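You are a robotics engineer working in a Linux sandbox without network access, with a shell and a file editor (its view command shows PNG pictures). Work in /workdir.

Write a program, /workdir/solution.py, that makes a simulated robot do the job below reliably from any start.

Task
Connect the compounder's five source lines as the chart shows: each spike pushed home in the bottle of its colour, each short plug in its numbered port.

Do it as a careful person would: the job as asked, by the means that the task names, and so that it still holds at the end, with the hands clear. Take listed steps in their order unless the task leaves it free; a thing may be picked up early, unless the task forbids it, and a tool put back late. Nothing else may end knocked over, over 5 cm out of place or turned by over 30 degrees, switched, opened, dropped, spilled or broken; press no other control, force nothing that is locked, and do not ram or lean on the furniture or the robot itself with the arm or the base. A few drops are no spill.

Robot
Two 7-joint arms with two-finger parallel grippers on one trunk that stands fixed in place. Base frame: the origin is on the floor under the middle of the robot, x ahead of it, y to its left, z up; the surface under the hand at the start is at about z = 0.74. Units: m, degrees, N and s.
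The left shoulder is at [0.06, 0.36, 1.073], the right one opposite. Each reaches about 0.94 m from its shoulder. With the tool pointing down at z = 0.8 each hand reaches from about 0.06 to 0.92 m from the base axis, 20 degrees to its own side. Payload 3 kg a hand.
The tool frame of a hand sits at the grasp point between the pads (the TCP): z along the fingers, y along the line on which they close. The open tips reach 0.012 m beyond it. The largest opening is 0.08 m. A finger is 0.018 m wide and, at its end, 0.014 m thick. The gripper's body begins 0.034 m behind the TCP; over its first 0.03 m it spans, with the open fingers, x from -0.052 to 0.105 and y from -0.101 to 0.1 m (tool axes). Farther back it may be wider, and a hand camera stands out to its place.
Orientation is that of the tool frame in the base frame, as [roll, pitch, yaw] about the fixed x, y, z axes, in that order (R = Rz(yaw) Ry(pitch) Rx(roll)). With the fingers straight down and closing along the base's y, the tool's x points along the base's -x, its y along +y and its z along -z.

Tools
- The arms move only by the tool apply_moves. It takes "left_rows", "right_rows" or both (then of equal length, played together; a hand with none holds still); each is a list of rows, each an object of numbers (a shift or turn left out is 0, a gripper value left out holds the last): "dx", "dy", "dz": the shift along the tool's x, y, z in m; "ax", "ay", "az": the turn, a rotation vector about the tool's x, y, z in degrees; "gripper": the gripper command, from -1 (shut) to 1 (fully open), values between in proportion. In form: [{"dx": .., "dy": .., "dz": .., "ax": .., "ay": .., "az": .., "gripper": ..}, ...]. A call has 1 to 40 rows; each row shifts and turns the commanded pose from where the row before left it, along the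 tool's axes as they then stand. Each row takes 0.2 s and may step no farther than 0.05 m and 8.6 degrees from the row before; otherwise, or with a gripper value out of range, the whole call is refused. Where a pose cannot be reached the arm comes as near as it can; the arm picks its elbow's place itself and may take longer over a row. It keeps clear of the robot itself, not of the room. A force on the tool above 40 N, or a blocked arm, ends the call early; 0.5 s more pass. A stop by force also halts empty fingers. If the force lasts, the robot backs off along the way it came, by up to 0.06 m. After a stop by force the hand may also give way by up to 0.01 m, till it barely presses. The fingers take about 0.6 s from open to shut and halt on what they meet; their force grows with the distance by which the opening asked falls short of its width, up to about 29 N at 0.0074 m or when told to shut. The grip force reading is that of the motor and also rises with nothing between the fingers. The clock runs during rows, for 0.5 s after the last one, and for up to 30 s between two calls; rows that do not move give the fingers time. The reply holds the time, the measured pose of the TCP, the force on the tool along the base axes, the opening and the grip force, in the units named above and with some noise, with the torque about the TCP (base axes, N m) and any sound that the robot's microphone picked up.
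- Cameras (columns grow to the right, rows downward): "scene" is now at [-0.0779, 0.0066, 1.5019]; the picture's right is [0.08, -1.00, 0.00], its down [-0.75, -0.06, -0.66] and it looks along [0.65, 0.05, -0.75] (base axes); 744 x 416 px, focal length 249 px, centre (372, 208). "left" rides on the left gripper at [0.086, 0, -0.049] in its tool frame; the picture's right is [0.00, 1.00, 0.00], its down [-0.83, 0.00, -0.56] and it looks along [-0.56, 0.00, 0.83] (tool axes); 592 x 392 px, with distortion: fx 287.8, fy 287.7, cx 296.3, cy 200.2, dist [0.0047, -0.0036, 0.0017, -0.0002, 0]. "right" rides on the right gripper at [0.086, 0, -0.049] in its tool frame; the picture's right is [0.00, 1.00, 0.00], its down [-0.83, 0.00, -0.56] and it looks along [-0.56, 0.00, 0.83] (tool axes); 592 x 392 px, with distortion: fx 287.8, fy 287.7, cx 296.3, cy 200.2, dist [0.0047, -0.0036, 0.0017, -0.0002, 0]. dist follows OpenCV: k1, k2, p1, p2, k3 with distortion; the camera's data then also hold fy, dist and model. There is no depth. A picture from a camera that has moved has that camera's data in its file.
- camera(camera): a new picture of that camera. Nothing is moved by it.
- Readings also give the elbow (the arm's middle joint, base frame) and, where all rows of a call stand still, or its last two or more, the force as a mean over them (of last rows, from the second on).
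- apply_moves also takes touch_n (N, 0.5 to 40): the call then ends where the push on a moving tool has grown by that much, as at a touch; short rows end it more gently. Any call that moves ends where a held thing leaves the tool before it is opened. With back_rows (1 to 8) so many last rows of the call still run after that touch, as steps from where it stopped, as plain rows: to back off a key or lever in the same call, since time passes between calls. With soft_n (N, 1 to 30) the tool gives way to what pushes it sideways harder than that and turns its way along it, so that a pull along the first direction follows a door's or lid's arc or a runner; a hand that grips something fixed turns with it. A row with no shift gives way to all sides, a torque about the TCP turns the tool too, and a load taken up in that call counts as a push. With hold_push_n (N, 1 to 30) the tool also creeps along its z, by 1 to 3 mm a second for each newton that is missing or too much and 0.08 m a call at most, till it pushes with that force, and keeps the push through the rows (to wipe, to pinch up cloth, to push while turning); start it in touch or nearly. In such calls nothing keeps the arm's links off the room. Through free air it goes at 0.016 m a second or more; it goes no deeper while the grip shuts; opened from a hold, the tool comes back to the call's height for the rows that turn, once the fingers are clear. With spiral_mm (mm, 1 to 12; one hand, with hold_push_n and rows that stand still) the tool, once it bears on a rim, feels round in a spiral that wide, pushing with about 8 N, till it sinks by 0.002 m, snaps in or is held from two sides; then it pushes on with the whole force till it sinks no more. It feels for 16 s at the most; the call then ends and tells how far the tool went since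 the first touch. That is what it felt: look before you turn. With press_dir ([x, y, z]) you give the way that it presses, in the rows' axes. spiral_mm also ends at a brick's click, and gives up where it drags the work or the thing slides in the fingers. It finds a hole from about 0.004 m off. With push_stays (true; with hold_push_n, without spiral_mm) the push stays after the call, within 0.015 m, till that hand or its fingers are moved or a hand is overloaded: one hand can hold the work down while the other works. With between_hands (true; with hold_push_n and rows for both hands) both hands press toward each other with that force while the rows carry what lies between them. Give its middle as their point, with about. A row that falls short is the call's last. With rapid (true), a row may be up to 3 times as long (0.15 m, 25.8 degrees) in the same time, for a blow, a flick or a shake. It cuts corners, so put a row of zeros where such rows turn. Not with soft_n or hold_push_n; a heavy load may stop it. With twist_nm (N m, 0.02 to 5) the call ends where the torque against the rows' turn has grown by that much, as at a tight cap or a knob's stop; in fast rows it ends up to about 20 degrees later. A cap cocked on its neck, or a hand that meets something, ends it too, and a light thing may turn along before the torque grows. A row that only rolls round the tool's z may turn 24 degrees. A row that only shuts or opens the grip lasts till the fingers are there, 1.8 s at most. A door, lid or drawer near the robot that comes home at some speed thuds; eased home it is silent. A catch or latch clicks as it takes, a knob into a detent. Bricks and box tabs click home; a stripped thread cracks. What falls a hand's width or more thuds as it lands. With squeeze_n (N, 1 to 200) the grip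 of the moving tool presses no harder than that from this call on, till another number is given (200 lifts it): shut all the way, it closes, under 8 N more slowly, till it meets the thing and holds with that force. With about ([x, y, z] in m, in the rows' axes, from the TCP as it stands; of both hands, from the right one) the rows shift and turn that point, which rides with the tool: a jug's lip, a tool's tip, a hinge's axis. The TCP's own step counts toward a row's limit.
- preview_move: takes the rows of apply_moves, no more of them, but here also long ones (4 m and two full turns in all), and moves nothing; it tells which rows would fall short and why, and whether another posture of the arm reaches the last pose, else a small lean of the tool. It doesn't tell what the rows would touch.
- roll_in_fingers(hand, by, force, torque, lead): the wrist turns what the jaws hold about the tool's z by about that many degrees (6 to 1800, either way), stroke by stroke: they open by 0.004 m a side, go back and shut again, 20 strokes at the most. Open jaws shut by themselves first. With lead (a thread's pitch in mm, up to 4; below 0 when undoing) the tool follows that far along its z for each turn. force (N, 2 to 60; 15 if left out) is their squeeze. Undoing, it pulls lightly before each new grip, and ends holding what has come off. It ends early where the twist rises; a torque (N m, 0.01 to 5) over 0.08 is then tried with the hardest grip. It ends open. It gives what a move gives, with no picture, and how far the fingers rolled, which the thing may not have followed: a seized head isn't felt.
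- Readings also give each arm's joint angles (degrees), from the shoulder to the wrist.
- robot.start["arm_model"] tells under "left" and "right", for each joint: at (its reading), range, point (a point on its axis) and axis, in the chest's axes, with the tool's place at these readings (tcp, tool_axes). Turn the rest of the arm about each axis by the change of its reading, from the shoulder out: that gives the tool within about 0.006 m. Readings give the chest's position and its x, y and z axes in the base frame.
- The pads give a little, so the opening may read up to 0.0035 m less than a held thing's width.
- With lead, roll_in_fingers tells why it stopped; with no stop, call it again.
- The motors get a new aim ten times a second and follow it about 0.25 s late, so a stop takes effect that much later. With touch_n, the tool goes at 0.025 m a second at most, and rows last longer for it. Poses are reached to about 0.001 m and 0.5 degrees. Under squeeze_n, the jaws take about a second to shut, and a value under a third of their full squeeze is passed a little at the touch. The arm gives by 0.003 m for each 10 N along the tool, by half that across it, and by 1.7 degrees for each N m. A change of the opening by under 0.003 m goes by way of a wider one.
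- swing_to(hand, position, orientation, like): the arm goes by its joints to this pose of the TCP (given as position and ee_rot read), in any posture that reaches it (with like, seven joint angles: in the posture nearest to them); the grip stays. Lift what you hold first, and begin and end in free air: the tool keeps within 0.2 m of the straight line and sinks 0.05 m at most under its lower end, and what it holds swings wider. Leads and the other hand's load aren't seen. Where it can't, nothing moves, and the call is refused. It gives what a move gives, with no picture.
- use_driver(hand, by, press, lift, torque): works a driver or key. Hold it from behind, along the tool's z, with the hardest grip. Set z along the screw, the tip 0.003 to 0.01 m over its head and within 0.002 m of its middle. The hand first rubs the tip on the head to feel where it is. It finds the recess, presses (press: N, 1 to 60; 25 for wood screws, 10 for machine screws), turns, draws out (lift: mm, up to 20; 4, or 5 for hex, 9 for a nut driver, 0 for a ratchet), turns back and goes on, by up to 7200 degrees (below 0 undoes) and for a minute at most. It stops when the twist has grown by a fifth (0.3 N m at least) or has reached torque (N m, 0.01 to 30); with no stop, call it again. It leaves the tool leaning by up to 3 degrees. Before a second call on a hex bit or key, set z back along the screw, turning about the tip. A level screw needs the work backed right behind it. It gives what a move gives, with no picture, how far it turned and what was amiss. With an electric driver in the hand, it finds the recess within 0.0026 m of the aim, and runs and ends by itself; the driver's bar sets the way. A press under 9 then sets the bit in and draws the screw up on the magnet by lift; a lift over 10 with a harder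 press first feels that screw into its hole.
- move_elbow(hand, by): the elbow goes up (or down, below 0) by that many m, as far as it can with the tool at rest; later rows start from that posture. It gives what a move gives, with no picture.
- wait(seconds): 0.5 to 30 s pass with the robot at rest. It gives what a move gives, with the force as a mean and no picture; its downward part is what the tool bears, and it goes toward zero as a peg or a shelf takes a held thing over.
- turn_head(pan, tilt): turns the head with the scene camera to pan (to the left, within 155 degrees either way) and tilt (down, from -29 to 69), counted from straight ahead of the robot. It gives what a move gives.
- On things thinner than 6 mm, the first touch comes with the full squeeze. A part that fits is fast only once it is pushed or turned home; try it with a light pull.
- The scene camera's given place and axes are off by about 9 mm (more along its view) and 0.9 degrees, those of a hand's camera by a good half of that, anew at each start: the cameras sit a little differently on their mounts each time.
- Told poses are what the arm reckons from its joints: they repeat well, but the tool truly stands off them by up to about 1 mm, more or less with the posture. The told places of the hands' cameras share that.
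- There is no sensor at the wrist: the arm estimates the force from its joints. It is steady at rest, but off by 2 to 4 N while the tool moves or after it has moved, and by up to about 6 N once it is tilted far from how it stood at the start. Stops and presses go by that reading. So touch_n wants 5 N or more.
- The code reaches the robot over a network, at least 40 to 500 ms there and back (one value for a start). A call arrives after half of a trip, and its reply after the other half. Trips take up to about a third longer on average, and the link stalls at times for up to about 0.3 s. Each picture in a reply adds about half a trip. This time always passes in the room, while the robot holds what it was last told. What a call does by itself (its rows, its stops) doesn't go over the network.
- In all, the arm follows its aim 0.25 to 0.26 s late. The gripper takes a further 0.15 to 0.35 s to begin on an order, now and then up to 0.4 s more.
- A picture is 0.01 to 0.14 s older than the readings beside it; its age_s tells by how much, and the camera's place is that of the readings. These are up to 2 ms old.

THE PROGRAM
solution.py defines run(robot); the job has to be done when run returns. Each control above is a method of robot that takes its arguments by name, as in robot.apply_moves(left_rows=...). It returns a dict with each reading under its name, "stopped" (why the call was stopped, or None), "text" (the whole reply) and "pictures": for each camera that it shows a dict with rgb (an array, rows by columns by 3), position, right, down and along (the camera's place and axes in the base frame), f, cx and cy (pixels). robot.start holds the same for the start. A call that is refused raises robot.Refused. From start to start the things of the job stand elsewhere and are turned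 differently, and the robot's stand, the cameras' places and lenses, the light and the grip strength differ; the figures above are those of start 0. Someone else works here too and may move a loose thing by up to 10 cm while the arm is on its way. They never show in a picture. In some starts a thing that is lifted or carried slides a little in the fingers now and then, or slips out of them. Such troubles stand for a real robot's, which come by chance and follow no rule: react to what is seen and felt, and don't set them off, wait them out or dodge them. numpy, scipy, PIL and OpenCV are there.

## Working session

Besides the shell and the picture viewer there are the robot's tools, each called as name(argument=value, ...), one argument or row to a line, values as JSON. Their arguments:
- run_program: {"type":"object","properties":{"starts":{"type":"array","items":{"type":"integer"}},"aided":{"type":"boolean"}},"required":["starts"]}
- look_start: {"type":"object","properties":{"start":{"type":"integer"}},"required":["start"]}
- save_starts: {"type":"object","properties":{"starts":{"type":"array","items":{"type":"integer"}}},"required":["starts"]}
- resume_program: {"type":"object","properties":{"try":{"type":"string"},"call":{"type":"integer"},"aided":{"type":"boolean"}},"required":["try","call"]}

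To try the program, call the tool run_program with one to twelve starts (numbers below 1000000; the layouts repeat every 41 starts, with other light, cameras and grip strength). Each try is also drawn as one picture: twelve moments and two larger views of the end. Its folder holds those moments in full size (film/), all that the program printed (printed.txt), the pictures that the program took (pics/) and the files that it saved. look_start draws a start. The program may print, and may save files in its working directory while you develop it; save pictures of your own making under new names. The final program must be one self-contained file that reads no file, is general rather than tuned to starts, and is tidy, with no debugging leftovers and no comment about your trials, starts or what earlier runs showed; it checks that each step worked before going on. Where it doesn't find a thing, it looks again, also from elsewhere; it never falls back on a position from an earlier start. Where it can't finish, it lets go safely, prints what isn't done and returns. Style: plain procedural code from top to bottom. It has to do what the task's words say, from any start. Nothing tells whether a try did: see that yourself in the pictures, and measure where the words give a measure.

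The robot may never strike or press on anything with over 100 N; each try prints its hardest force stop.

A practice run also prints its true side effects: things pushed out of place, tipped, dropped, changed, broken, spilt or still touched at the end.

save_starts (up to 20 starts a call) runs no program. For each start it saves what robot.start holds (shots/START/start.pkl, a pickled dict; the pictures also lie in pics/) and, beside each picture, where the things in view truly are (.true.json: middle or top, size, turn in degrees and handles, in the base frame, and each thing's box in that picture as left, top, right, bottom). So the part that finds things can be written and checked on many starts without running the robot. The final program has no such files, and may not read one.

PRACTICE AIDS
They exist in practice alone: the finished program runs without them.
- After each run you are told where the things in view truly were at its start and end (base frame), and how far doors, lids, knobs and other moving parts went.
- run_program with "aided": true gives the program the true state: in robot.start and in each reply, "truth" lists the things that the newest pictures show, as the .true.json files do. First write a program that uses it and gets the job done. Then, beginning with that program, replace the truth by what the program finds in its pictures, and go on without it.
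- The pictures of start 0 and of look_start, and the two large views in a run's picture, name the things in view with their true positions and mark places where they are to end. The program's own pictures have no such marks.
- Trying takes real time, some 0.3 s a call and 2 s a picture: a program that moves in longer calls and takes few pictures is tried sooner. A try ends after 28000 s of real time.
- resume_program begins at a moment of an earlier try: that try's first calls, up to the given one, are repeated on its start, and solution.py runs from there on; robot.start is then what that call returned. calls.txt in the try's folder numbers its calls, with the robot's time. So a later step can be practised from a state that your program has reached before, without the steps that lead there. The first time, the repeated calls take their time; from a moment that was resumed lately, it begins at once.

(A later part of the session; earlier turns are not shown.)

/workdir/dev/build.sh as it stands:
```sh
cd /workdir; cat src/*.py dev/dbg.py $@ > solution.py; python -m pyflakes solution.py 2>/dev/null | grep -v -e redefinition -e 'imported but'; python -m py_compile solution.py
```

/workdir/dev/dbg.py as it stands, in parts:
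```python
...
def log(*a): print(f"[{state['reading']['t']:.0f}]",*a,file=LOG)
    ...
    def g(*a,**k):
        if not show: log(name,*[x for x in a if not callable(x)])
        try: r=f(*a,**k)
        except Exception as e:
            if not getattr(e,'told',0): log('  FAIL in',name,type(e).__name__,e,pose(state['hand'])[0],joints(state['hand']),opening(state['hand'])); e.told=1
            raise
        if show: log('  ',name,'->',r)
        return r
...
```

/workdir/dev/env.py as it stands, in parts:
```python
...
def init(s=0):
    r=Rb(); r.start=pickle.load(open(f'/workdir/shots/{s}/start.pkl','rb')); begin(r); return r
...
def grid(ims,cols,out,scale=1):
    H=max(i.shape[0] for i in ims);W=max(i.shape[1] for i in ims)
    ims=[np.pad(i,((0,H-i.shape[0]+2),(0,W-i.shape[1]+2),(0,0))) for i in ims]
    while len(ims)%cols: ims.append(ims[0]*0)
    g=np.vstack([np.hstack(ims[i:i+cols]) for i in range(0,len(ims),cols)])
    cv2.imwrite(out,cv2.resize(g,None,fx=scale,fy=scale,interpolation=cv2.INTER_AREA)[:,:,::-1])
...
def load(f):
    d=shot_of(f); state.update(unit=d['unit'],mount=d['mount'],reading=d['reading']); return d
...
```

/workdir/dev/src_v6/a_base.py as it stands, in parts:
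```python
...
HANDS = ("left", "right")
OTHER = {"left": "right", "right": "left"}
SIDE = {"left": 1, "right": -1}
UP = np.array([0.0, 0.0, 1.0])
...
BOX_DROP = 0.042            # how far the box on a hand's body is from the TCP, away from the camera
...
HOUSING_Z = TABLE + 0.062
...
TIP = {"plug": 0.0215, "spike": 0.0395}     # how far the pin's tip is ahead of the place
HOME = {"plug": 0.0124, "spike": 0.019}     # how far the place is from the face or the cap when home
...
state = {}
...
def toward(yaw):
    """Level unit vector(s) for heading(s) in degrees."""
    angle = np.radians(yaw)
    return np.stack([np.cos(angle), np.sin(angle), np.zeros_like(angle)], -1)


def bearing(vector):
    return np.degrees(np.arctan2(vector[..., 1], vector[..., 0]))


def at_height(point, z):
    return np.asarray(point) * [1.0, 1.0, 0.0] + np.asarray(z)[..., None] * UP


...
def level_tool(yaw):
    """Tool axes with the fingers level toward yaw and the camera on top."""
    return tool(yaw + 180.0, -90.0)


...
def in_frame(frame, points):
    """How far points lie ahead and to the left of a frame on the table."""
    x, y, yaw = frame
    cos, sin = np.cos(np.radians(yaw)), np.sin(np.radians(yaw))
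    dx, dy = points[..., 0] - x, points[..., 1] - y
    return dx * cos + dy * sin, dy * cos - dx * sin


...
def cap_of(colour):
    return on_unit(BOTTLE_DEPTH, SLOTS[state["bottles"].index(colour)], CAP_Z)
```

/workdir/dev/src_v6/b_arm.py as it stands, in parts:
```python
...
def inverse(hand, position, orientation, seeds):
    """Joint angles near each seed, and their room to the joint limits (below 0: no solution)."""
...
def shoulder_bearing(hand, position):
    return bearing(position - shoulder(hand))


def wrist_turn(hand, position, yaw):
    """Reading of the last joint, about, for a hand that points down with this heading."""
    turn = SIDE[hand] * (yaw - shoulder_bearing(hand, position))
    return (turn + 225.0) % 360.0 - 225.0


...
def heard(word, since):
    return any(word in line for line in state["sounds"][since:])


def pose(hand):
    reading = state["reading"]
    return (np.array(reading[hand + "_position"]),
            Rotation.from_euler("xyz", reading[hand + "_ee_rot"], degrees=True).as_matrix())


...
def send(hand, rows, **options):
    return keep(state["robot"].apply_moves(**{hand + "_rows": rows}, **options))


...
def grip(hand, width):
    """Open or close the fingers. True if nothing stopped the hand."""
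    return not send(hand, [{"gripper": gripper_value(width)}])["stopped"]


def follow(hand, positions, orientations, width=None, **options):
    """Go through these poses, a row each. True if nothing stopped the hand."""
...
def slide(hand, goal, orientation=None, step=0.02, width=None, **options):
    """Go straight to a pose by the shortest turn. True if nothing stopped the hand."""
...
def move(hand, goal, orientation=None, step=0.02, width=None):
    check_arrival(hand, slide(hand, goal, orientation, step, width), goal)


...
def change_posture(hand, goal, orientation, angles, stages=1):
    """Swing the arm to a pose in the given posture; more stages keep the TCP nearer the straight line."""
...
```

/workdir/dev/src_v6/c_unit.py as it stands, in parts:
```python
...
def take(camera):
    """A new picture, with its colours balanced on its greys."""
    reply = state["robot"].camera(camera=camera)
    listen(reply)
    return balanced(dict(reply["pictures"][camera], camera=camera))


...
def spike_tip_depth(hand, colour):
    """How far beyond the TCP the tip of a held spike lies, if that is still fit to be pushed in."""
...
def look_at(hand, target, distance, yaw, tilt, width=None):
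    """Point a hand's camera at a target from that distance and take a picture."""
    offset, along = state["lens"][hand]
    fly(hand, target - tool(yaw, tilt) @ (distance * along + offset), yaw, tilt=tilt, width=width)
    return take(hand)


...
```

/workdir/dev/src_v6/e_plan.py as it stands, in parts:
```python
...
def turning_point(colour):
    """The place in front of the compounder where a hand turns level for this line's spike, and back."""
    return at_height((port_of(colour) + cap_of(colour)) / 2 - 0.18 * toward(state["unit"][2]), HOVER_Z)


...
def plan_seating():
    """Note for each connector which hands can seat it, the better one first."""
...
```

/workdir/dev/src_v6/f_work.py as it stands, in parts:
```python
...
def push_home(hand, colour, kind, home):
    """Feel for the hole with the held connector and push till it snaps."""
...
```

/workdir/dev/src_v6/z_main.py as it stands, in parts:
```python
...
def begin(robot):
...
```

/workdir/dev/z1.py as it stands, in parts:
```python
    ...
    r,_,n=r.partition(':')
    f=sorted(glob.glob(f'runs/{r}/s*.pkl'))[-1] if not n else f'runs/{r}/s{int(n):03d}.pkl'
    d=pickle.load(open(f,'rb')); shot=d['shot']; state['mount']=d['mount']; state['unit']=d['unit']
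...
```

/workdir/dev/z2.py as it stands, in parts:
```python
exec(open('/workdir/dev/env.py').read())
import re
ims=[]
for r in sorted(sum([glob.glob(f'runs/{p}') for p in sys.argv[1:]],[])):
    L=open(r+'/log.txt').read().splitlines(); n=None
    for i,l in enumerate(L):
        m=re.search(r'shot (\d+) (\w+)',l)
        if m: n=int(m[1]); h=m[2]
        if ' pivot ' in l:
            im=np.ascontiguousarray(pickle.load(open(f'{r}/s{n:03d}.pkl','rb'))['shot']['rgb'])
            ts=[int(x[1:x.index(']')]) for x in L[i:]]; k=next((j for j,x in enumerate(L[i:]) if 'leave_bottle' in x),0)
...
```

```bash
cd /workdir; cat > dev/restore.py <<'E'
def restore(robot,lay,pk):
    st=pickle.load(open(f'/workdir/shots/{lay}/start.pkl','rb'))
    class R: start=st
    begin(R); state['robot']=robot; state['reading']=robot.start
    d=pickle.load(open(pk,'rb')); state.update(unit=d['unit'],mount=d['mount'],seated=d['seated'],hand=d['shot']['camera'],bottles=['red','yellow','blue','green','purple'],chart=['yellow','green','red','purple','blue'])
    state['units']={h:d['unit'] for h in HANDS}
    plan_seating()
    return d
def spy(hand,target,yaw,tilt=20.0,dist=0.45):
    o=OTHER[hand]; look_at(o,np.array(target),dist,yaw,tilt)
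E
cat > dev/e23.py <<'E'
def run(robot):
    d=restore(robot,20,'/workdir/runs/037_start20/s057.pkl'); state['held']='spike'
    hand,colour='right','blue'
    spy(hand,(0.55,-0.1,0.92),-90.0,dist=0.55)
    def snap(): take(OTHER[hand]); take('scene')
    snap()
    yaw, angles, _ = state["level"][hand, colour]
    ahead, level = toward(yaw), level_tool(yaw)
    sw=robot.swing_to
    class P:
        Refused=robot.Refused
        def __getattr__(s,n): return getattr(robot,n)
        def swing_to(s,**k):
            r=robot.swing_to(**k); state['reading']=r; snap(); return r
    state['robot']=P()
    change_posture(hand, turning_point(colour), level, angles, stages=3)
    move(hand, cap_of(colour) - 0.12 * ahead + 0.08 * UP, level); snap()
    cap = cap_of(colour) - spike_tip_depth(hand, colour) * ahead
    move(hand, cap + 0.06 * UP, level); snap()
    slide(hand, cap + (TIP["spike"] + 0.003) * UP, level, step=0.004, touch_n=10.0)
    push_home(hand, colour, "spike", cap + HOME["spike"] * UP); snap()
    position, orientation = pose(hand); depth=in_frame(state["unit"], position)[0]
    back = position - (depth - 0.073) * toward(bearing(orientation[:, 2]))
    slide(hand, back, step=0.015); slide(hand, at_height(back, HOUSING_Z + 0.15)); snap()
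    position, level = pose(hand)
    for a,b in ((0,55),(55,0),(0,-30),(-30,-55)):
        o = level @ Rotation.from_rotvec(np.outer(np.linspace(a,b,11)[1:], UP), degrees=True).as_matrix()
        follow(hand, position + BOX_DROP * (o[:, :, 0] - level[:, 0]), o); snap()
E
sh dev/build.sh dev/restore.py dev/e23.py
```

```text
(no output)
```

resume_program(
  try="037_start20",
  call=279,
)

```text
start 20: the program ran to its end; ended at 609 s after 41 calls; force stops 0; side effects: none; picture: runs/039_start20/film.png
truly, at the start (base frame, m): red source line middle [0.745, -0.325, 0.748]; red line spike middle [0.828, -0.226, 0.747], turned -51.0 degrees; red line plug middle [0.854, -0.261, 0.746], turned -51.0 degrees; yellow source line middle [0.525, 0.304, 0.743]; yellow line spike middle [0.657, 0.3, 0.747], turned -102.0 degrees; yellow line plug middle [0.645, 0.257, 0.746], turned -102.0 degrees; blue source line middle [0.627, -0.331, 0.744]; blue line spike middle [0.758, -0.323, 0.747], turned -96.0 degrees; blue line plug middle [0.75, -0.369, 0.746], turned -98.0 degrees; green source line middle [0.578, -0.294, 0.744]; green line spike middle [0.688, -0.219, 0.747], turned -61.0 degrees; green line plug middle [0.7, -0.259, 0.746], turned -69.0 degrees; purple source line middle [0.609, 0.164, 0.743]; purple line spike middle [0.726, 0.224, 0.747], turned -73.0 degrees; purple line plug middle [0.737, 0.181, 0.746], turned -73.0 degrees; potassium bottle middle [0.702, 0.106, 0.814], turned -81.0 degrees
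truly, at the end (base frame, m): red source line middle [0.498, 0.092, 0.759]; red line spike middle [0.446, 0.27, 0.748], turned -3.0 degrees; yellow source line middle [0.407, 0.102, 0.747]; yellow line spike middle [0.39, 0.273, 0.747], turned -10.0 degrees; yellow line plug middle [0.571, 0.085, 0.771], turned -81.0 degrees; blue source line middle [0.671, -0.096, 0.865]; blue line spike middle [0.721, -0.006, 0.872], turned -81.0 degrees; green source line middle [0.459, -0.126, 0.748]; green line spike middle [0.361, -0.325, 0.747], turned 166.0 degrees; green line plug middle [0.58, 0.028, 0.772], turned -81.0 degrees; purple source line middle [0.437, -0.06, 0.764]; purple line spike middle [0.332, 0.08, 0.749], turned -117.0 degrees; calcium bottle middle [0.711, 0.05, 0.814], turned -81.0 degrees; sodium bottle middle [0.721, -0.006, 0.814], turned -80.0 degrees; potassium bottle middle [0.702, 0.106, 0.814], turned -81.0 degrees; magnesium bottle middle [0.73, -0.063, 0.814], turned -81.0 degrees
```

```bash
cd /workdir; grep -v shot runs/039_start20/log.txt; cat > dev/z3.py <<'E'
# z3.py run camera cols scale x0 y0 x1 y1
exec(open('/workdir/dev/env.py').read())
r,cam=sys.argv[1:3]; x0,y0,x1,y1=map(int,sys.argv[5:9]); ims=[]
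for f in sorted(glob.glob(f'runs/{r}/s*.pkl')):
    s=pickle.load(open(f,'rb'))['shot']
    if s['camera']==cam:
        im=np.ascontiguousarray(s['rgb'][y0:y1,x0:x1]); cv2.putText(im,f[-7:-4],(4,16),0,0.5,(255,255,0),1); ims.append(im)
grid(ims,int(sys.argv[3]),'v/a.png',float(sys.argv[4]))
E
python dev/z3.py 039_start20 left 4 1.2 110 40 470 340
```

```text
[585]    depth 7.2 [] 0.0156
[585]    pivot -2.0 []
[594]    pushed blue spike [-0.0017  0.     -0.0004] ['heard: snap'] 5
[609]    !  ['heard: pop'] [0.6652 0.0179 0.935 ] [1.9, 1.8, 6.1]
```

View /workdir/v/a.png

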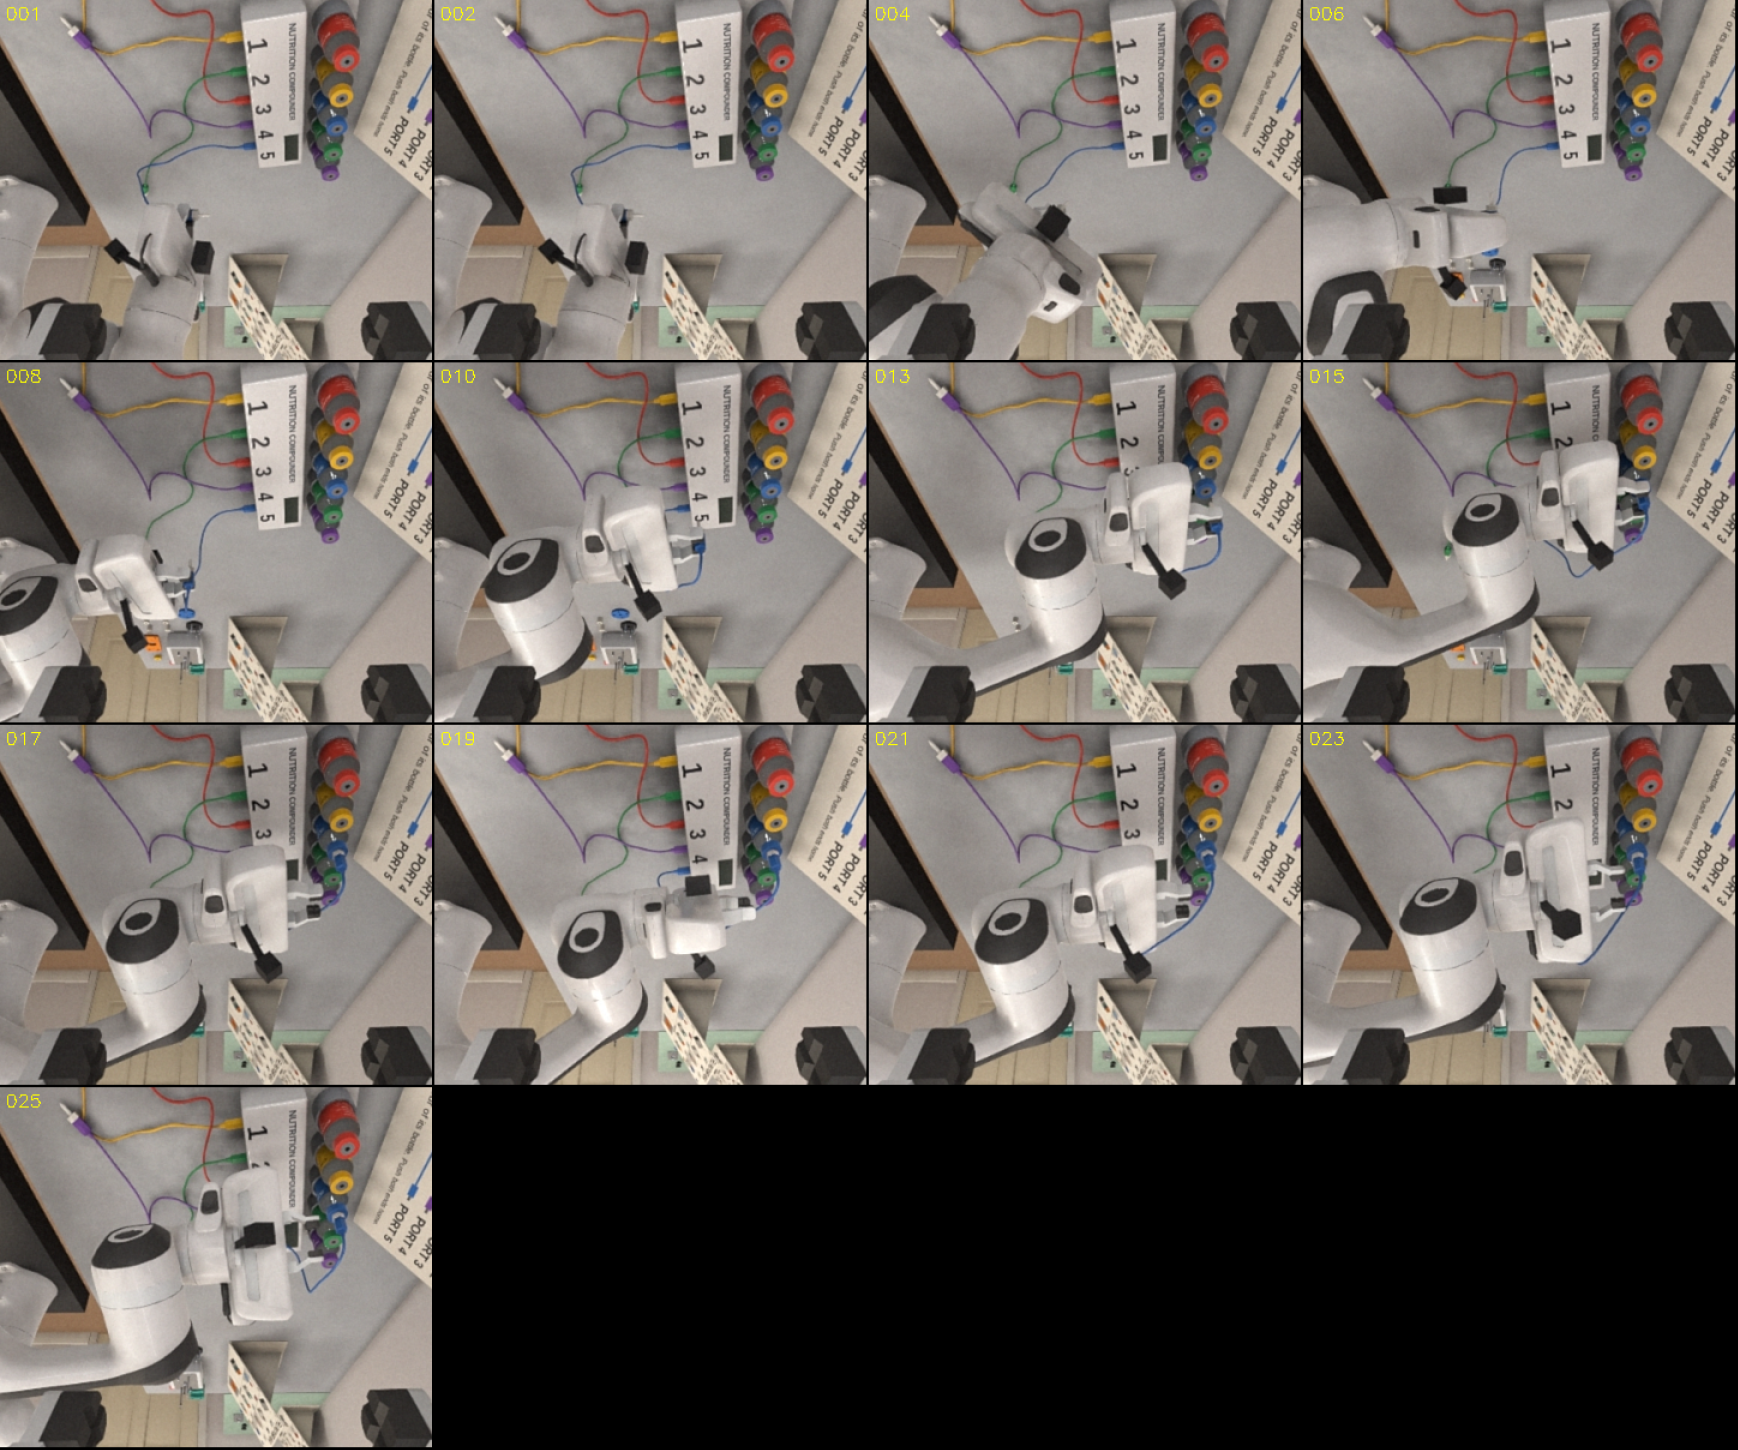

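```bash
cd /workdir; cat > dev/e24.py <<'E'
def run(robot):
    d=restore(robot,20,'/workdir/runs/037_start20/s057.pkl'); state['held']='spike'
    hand,colour='right','blue'
    spy(hand,(0.6,-0.05,0.9),-90.0,tilt=0.0,dist=0.45)
    def snap(): take(OTHER[hand])
    yaw, angles, _ = state["level"][hand, colour]
    ahead, level = toward(yaw), level_tool(yaw)
    tp=at_height(turning_point(colour),1.03)
    move(hand,tp); snap()
    change_posture(hand, tp, level, inverse(hand,tp,level,angles)[0][0], stages=3); snap()
    move(hand, cap_of(colour) - 0.12 * ahead + 0.17 * UP, level); snap()
    move(hand, cap_of(colour) - 0.06 * ahead + 0.14 * UP, level); snap()
    cap = cap_of(colour) - spike_tip_depth(hand, colour) * ahead
    move(hand, cap - 0.04*ahead + 0.05 * UP, level); snap(); take(hand)
    move(hand, cap + 0.05 * UP, level); snap()
    slide(hand, cap + (TIP["spike"] + 0.003) * UP, level, step=0.004, touch_n=10.0)
    push_home(hand, colour, "spike", cap + HOME["spike"] * UP); snap(); take(hand)
    position, orientation = pose(hand); depth=in_frame(state["unit"], position)[0]
    back = position - (depth - 0.073) * toward(bearing(orientation[:, 2]))
    slide(hand, back, step=0.015); slide(hand, at_height(back, HOUSING_Z + 0.15)); snap(); take(hand)
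    position, level = pose(hand)
    for a,b in ((0,55),(55,0),(0,-55),(-55,0)):
        o = level @ Rotation.from_rotvec(np.outer(np.linspace(a,b,11)[1:], UP), degrees=True).as_matrix()
        follow(hand, position + BOX_DROP * (o[:, :, 0] - level[:, 0]), o); snap()
E
sh dev/build.sh dev/restore.py dev/e24.py
```

```text
(no output)
```

resume_program(
  try="037_start20",
  call=279,
)

```text
start 20: the program ran to its end; ended at 612 s after 35 calls; force stops 0; side effects: none; picture: runs/040_start20/film.png
truly, at the start (base frame, m): red source line middle [0.745, -0.325, 0.748]; red line spike middle [0.828, -0.226, 0.747], turned -51.0 degrees; red line plug middle [0.854, -0.261, 0.746], turned -51.0 degrees; yellow source line middle [0.525, 0.304, 0.743]; yellow line spike middle [0.657, 0.3, 0.747], turned -102.0 degrees; yellow line plug middle [0.645, 0.257, 0.746], turned -102.0 degrees; blue source line middle [0.627, -0.331, 0.744]; blue line spike middle [0.758, -0.323, 0.747], turned -96.0 degrees; blue line plug middle [0.75, -0.369, 0.746], turned -98.0 degrees; green source line middle [0.578, -0.294, 0.744]; green line spike middle [0.688, -0.219, 0.747], turned -61.0 degrees; green line plug middle [0.7, -0.259, 0.746], turned -69.0 degrees; purple source line middle [0.609, 0.164, 0.743]; purple line spike middle [0.726, 0.224, 0.747], turned -73.0 degrees; purple line plug middle [0.737, 0.181, 0.746], turned -73.0 degrees; potassium bottle middle [0.702, 0.106, 0.814], turned -81.0 degrees
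truly, at the end (base frame, m): red source line middle [0.498, 0.092, 0.759]; red line spike middle [0.446, 0.27, 0.748], turned -3.0 degrees; yellow source line middle [0.407, 0.102, 0.747]; yellow line spike middle [0.39, 0.273, 0.747], turned -10.0 degrees; yellow line plug middle [0.571, 0.085, 0.771], turned -81.0 degrees; blue source line middle [0.657, -0.121, 0.865]; blue line spike middle [0.721, -0.007, 0.872], turned -82.0 degrees; green source line middle [0.459, -0.126, 0.748]; green line plug middle [0.58, 0.028, 0.772], turned -81.0 degrees; purple source line middle [0.437, -0.06, 0.764]; purple line spike middle [0.332, 0.08, 0.749], turned -117.0 degrees; sodium bottle middle [0.721, -0.006, 0.814], turned -81.0 degrees; magnesium bottle middle [0.73, -0.063, 0.814], turned -81.0 degrees; calcium bottle middle [0.711, 0.05, 0.814], turned -81.0 degrees; nutrition compounder middle [0.677, -0.014, 0.771], turned -81.0 degrees; phosphate bottle middle [0.739, -0.119, 0.814], turned -81.0 degrees
```

```bash
cd /workdir; R=$(ls runs | tail -1); echo $R; grep -v shot runs/$R/log.txt; python dev/z3.py $R right 4 0.73 0 0 592 392; cp v/a.png v/b.png; python dev/z3.py $R left 4 1.2 110 40 470 340; python -c "
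import cv2,numpy as np
a=cv2.imread('v/a.png');c=cv2.imread('v/b.png');w=min(a.shape[1],c.shape[1]);cv2.imwrite('v/a.png',np.vstack([a[:,:w],c[:,:w]]))"
```

```text
040_start20
[588]    depth 7.0 [] 0.0156
[588]    pivot -1.5 []
[597]    pushed blue spike [-0.0019  0.0001 -0.0005] ['heard: snap'] 5
```

View /workdir/v/a.png

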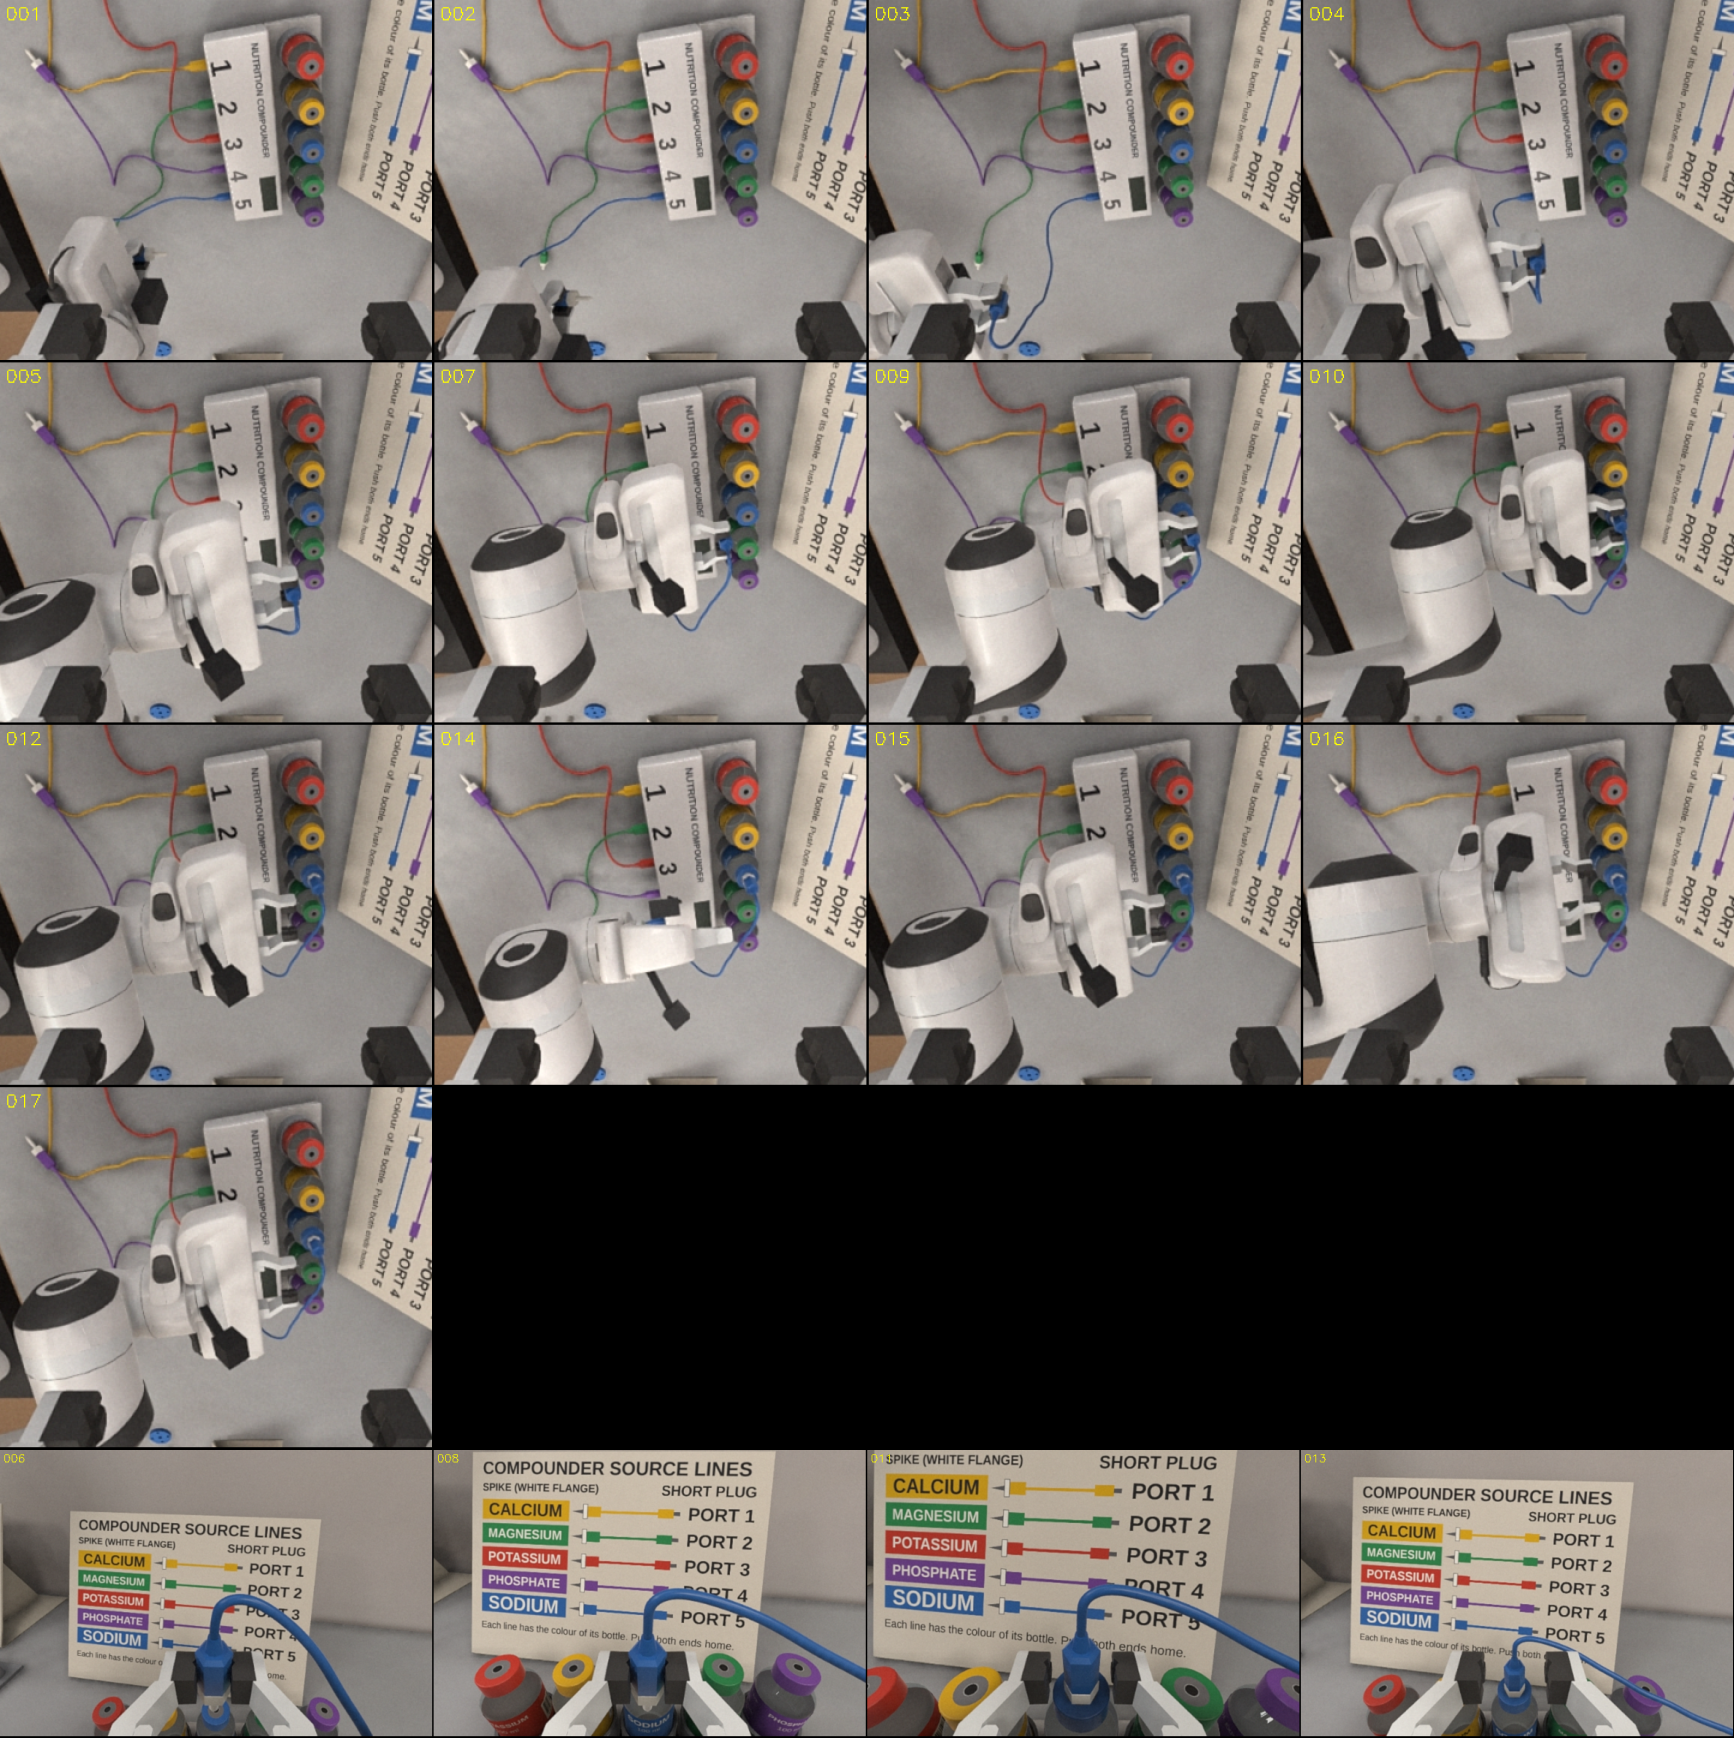

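```bash
cd /workdir; cat > dev/e25.py <<'E'
def run(robot):
    d=restore(robot,20,'/workdir/runs/037_start20/s057.pkl'); state['held']='spike'
    hand,colour='right','blue'
    yaw, angles, _ = state["level"][hand, colour]
    ahead, level = toward(yaw), level_tool(yaw)
    tp=at_height(turning_point(colour),1.0)
    change_posture(hand, tp, level, inverse(hand,tp,level,angles)[0][0], stages=3)
    move(hand, cap_of(colour) - 0.06 * ahead + 0.14 * UP, level)
    cap = cap_of(colour) - 0.0072 * ahead
    move(hand, cap + 0.05 * UP, level)
    def tell(tag):
        take(hand); T={t['name']:t for t in state['truth']}
        log(tag,(pose(hand)[0]-cap)[2].round(4),state['reading'][hand+'_force'],T['blue line spike']['centre'],T['sodium bottle']['centre'],state['sounds'])
    slide(hand, cap + 0.028 * UP, level, step=0.002); tell('in')
    for z in np.arange(0.026,0.012,-0.001):
        send(hand,[{'dx':-0.001},{},{}]); tell('down')
        if heard('snap',0): break
    grip(hand,0.024); tell('open')
    grip(hand,0.0); 
    for i in range(3): send(hand,[{'dx':0.002},{},{}]); tell('up')
    send(hand,[{'dx':-0.002}]*5+[{},{}]); tell('down')
    grip(hand,0.024); tell('open')
E
sh dev/build.sh dev/restore.py dev/e25.py
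```

```text
(no output)
```

resume_program(
  try="037_start20",
  call=279,
  aided=true,
)

```text
start 20: the program ran to its end; ended at 615 s after 48 calls; force stops 0; side effects: none; picture: runs/041_start20/film.png
truly, at the start (base frame, m): red source line middle [0.745, -0.325, 0.748]; red line spike middle [0.828, -0.226, 0.747], turned -51.0 degrees; red line plug middle [0.854, -0.261, 0.746], turned -51.0 degrees; yellow source line middle [0.525, 0.304, 0.743]; yellow line spike middle [0.657, 0.3, 0.747], turned -102.0 degrees; yellow line plug middle [0.645, 0.257, 0.746], turned -102.0 degrees; blue source line middle [0.627, -0.331, 0.744]; blue line spike middle [0.758, -0.323, 0.747], turned -96.0 degrees; blue line plug middle [0.75, -0.369, 0.746], turned -98.0 degrees; green source line middle [0.578, -0.294, 0.744]; green line spike middle [0.688, -0.219, 0.747], turned -61.0 degrees; green line plug middle [0.7, -0.259, 0.746], turned -69.0 degrees; purple source line middle [0.609, 0.164, 0.743]; purple line spike middle [0.726, 0.224, 0.747], turned -73.0 degrees; purple line plug middle [0.737, 0.181, 0.746], turned -73.0 degrees; potassium bottle middle [0.702, 0.106, 0.814], turned -81.0 degrees
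truly, at the end (base frame, m): red source line middle [0.498, 0.092, 0.759]; red line spike middle [0.446, 0.27, 0.748], turned -3.0 degrees; yellow source line middle [0.407, 0.102, 0.747]; yellow line spike middle [0.39, 0.273, 0.747], turned -10.0 degrees; blue source line middle [0.643, -0.12, 0.876]; blue line spike middle [0.721, -0.006, 0.872], turned -82.0 degrees; purple line spike middle [0.332, 0.08, 0.749], turned -117.0 degrees; sodium bottle middle [0.721, -0.006, 0.814], turned -81.0 degrees; calcium bottle middle [0.711, 0.05, 0.814], turned -81.0 degrees; magnesium bottle middle [0.73, -0.063, 0.814], turned -81.0 degrees; nutrition compounder middle [0.677, -0.014, 0.771], turned -81.0 degrees; potassium bottle middle [0.702, 0.106, 0.814], turned -81.0 degrees; phosphate bottle middle [0.739, -0.119, 0.814], turned -81.0 degrees; line chart middle [0.9, 0.079, 0.873], turned -88.0 degrees; red vial cup middle [0.575, 0.855, 0.752], turned 90.0 degrees; batch carousel middle [0.64, 0.69, 0.764], turned -90.0 degrees
```

```bash
cd /workdir; R=$(ls runs | tail -1); echo $R; grep -v shot runs/$R/log.txt | cut -c1-200
```

```text
041_start20
[585] in 0.03 [-0.1, 0.1, 9.2] [0.72, -0.006, 0.884] [0.721, -0.006, 0.814] []
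[586] down 0.0291 [-0.5, -0.6, 9.6] [0.72, -0.006, 0.883] [0.721, -0.006, 0.814] []
[588] down 0.0283 [-1.3, -1.1, 9.1] [0.72, -0.006, 0.882] [0.721, -0.006, 0.814] []
[589] down 0.0268 [-1.0, -0.4, 10.0] [0.72, -0.006, 0.881] [0.721, -0.006, 0.814] []
[590] down 0.0261 [-0.1, -0.4, 9.8] [0.72, -0.006, 0.88] [0.721, -0.006, 0.814] []
[592] down 0.0256 [0.0, -0.2, 10.2] [0.72, -0.006, 0.879] [0.721, -0.006, 0.814] []
[593] down 0.0249 [-0.5, -0.7, 12.0] [0.72, -0.006, 0.879] [0.721, -0.006, 0.814] []
[594] down 0.0247 [-0.6, -0.9, 13.1] [0.72, -0.006, 0.879] [0.721, -0.006, 0.814] []
[596] down 0.0241 [-1.0, -0.5, 14.2] [0.721, -0.006, 0.878] [0.721, -0.006, 0.814] []
[597] down 0.0239 [-1.3, -0.5, 15.3] [0.721, -0.006, 0.878] [0.721, -0.006, 0.814] []
[599] down 0.0236 [-1.7, -1.0, 16.6] [0.721, -0.006, 0.877] [0.721, -0.006, 0.814] []
[600] down 0.023 [-2.4, -1.5, 18.2] [0.721, -0.006, 0.877] [0.721, -0.006, 0.814] []
[601] down 0.0227 [-2.7, -1.6, 19.5] [0.721, -0.006, 0.876] [0.721, -0.006, 0.814] []
[603] down 0.0198 [-2.0, -1.8, 16.7] [0.721, -0.006, 0.874] [0.721, -0.006, 0.814] []
[604]    !  ['heard: snap'] [ 0.714  -0.0074  0.8853] [-0.4, -0.8, 16.1]
[604] down 0.0193 [-0.4, -0.8, 16.1] [0.721, -0.006, 0.873] [0.721, -0.006, 0.814] ['heard: snap']
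[606] open 0.0194 [0.3, -0.1, 6.5] [0.721, -0.006, 0.873] [0.721, -0.006, 0.814] ['heard: snap']
[608] up 0.0194 [-0.8, -0.1, 11.3] [0.721, -0.006, 0.873] [0.721, -0.006, 0.814] ['heard: snap']
[610] up 0.0194 [0.0, 0.0, 9.6] [0.721, -0.006, 0.873] [0.721, -0.006, 0.814] ['heard: snap']
[611] up 0.02 [0.1, 0.0, 4.7] [0.72, -0.006, 0.874] [0.721, -0.006, 0.815] ['heard: snap']
[613] down 0.0183 [-4.3, -0.8, 22.2] [0.721, -0.006, 0.872] [0.721, -0.006, 0.814] ['heard: snap']
[615] open 0.0183 [-0.5, -0.4, 6.7] [0.721, -0.006, 0.872] [0.721, -0.006, 0.814] ['heard: snap']
```

```bash
cd /workdir; cat > dev/z4.py <<'E'
exec(open('/workdir/dev/env.py').read())
import re
init(0); rows=[]
CH=['yellow','green','red','purple','blue']; BO=['red','yellow','blue','green','purple']
for r in sorted(sum([glob.glob(f'runs/{p}') for p in sys.argv[1:]],[])):
    L=open(r+'/log.txt').read().splitlines(); n=None
    for i,l in enumerate(L):
        m=re.search(r'shot (\d+) (\w+)',l)
        if m: n=int(m[1]); h=m[2]
        m=re.search(r'work_on (\w+)',l)
        if m: col=m[1]
        m=re.search(r'grasp (\w+) \[ *(\S+) +(\S+) *\] (\S+)',l)
        if m: g=(np.array([float(m[2]),float(m[3]),0.75]),float(m[4]))
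        if ' pivot ' in l:
            im=np.ascontiguousarray(pickle.load(open(f'{r}/s{n:03d}.pkl','rb'))['shot']['rgb'])
            w=wrist_turn(h,g[0],g[1])+SIDE[h]*shoulder_bearing(h,g[0])
            off=SIDE[h]*(BO.index(col)-CH.index(col))
            if h=='right': im=np.ascontiguousarray(im[:,::-1])
            cv2.putText(im,f"{r.split('start')[1]}{col[0]}{h[0].upper()} {w:.0f} {off:+d}",(4,50),0,1.8,(255,255,0),5); rows.append((w,im))
rows.sort(key=lambda x:x[0]); grid([r[1] for r in rows],8,'v/a.png',0.38)
E
python dev/z4.py '037*'
```

```text
(no output)
```

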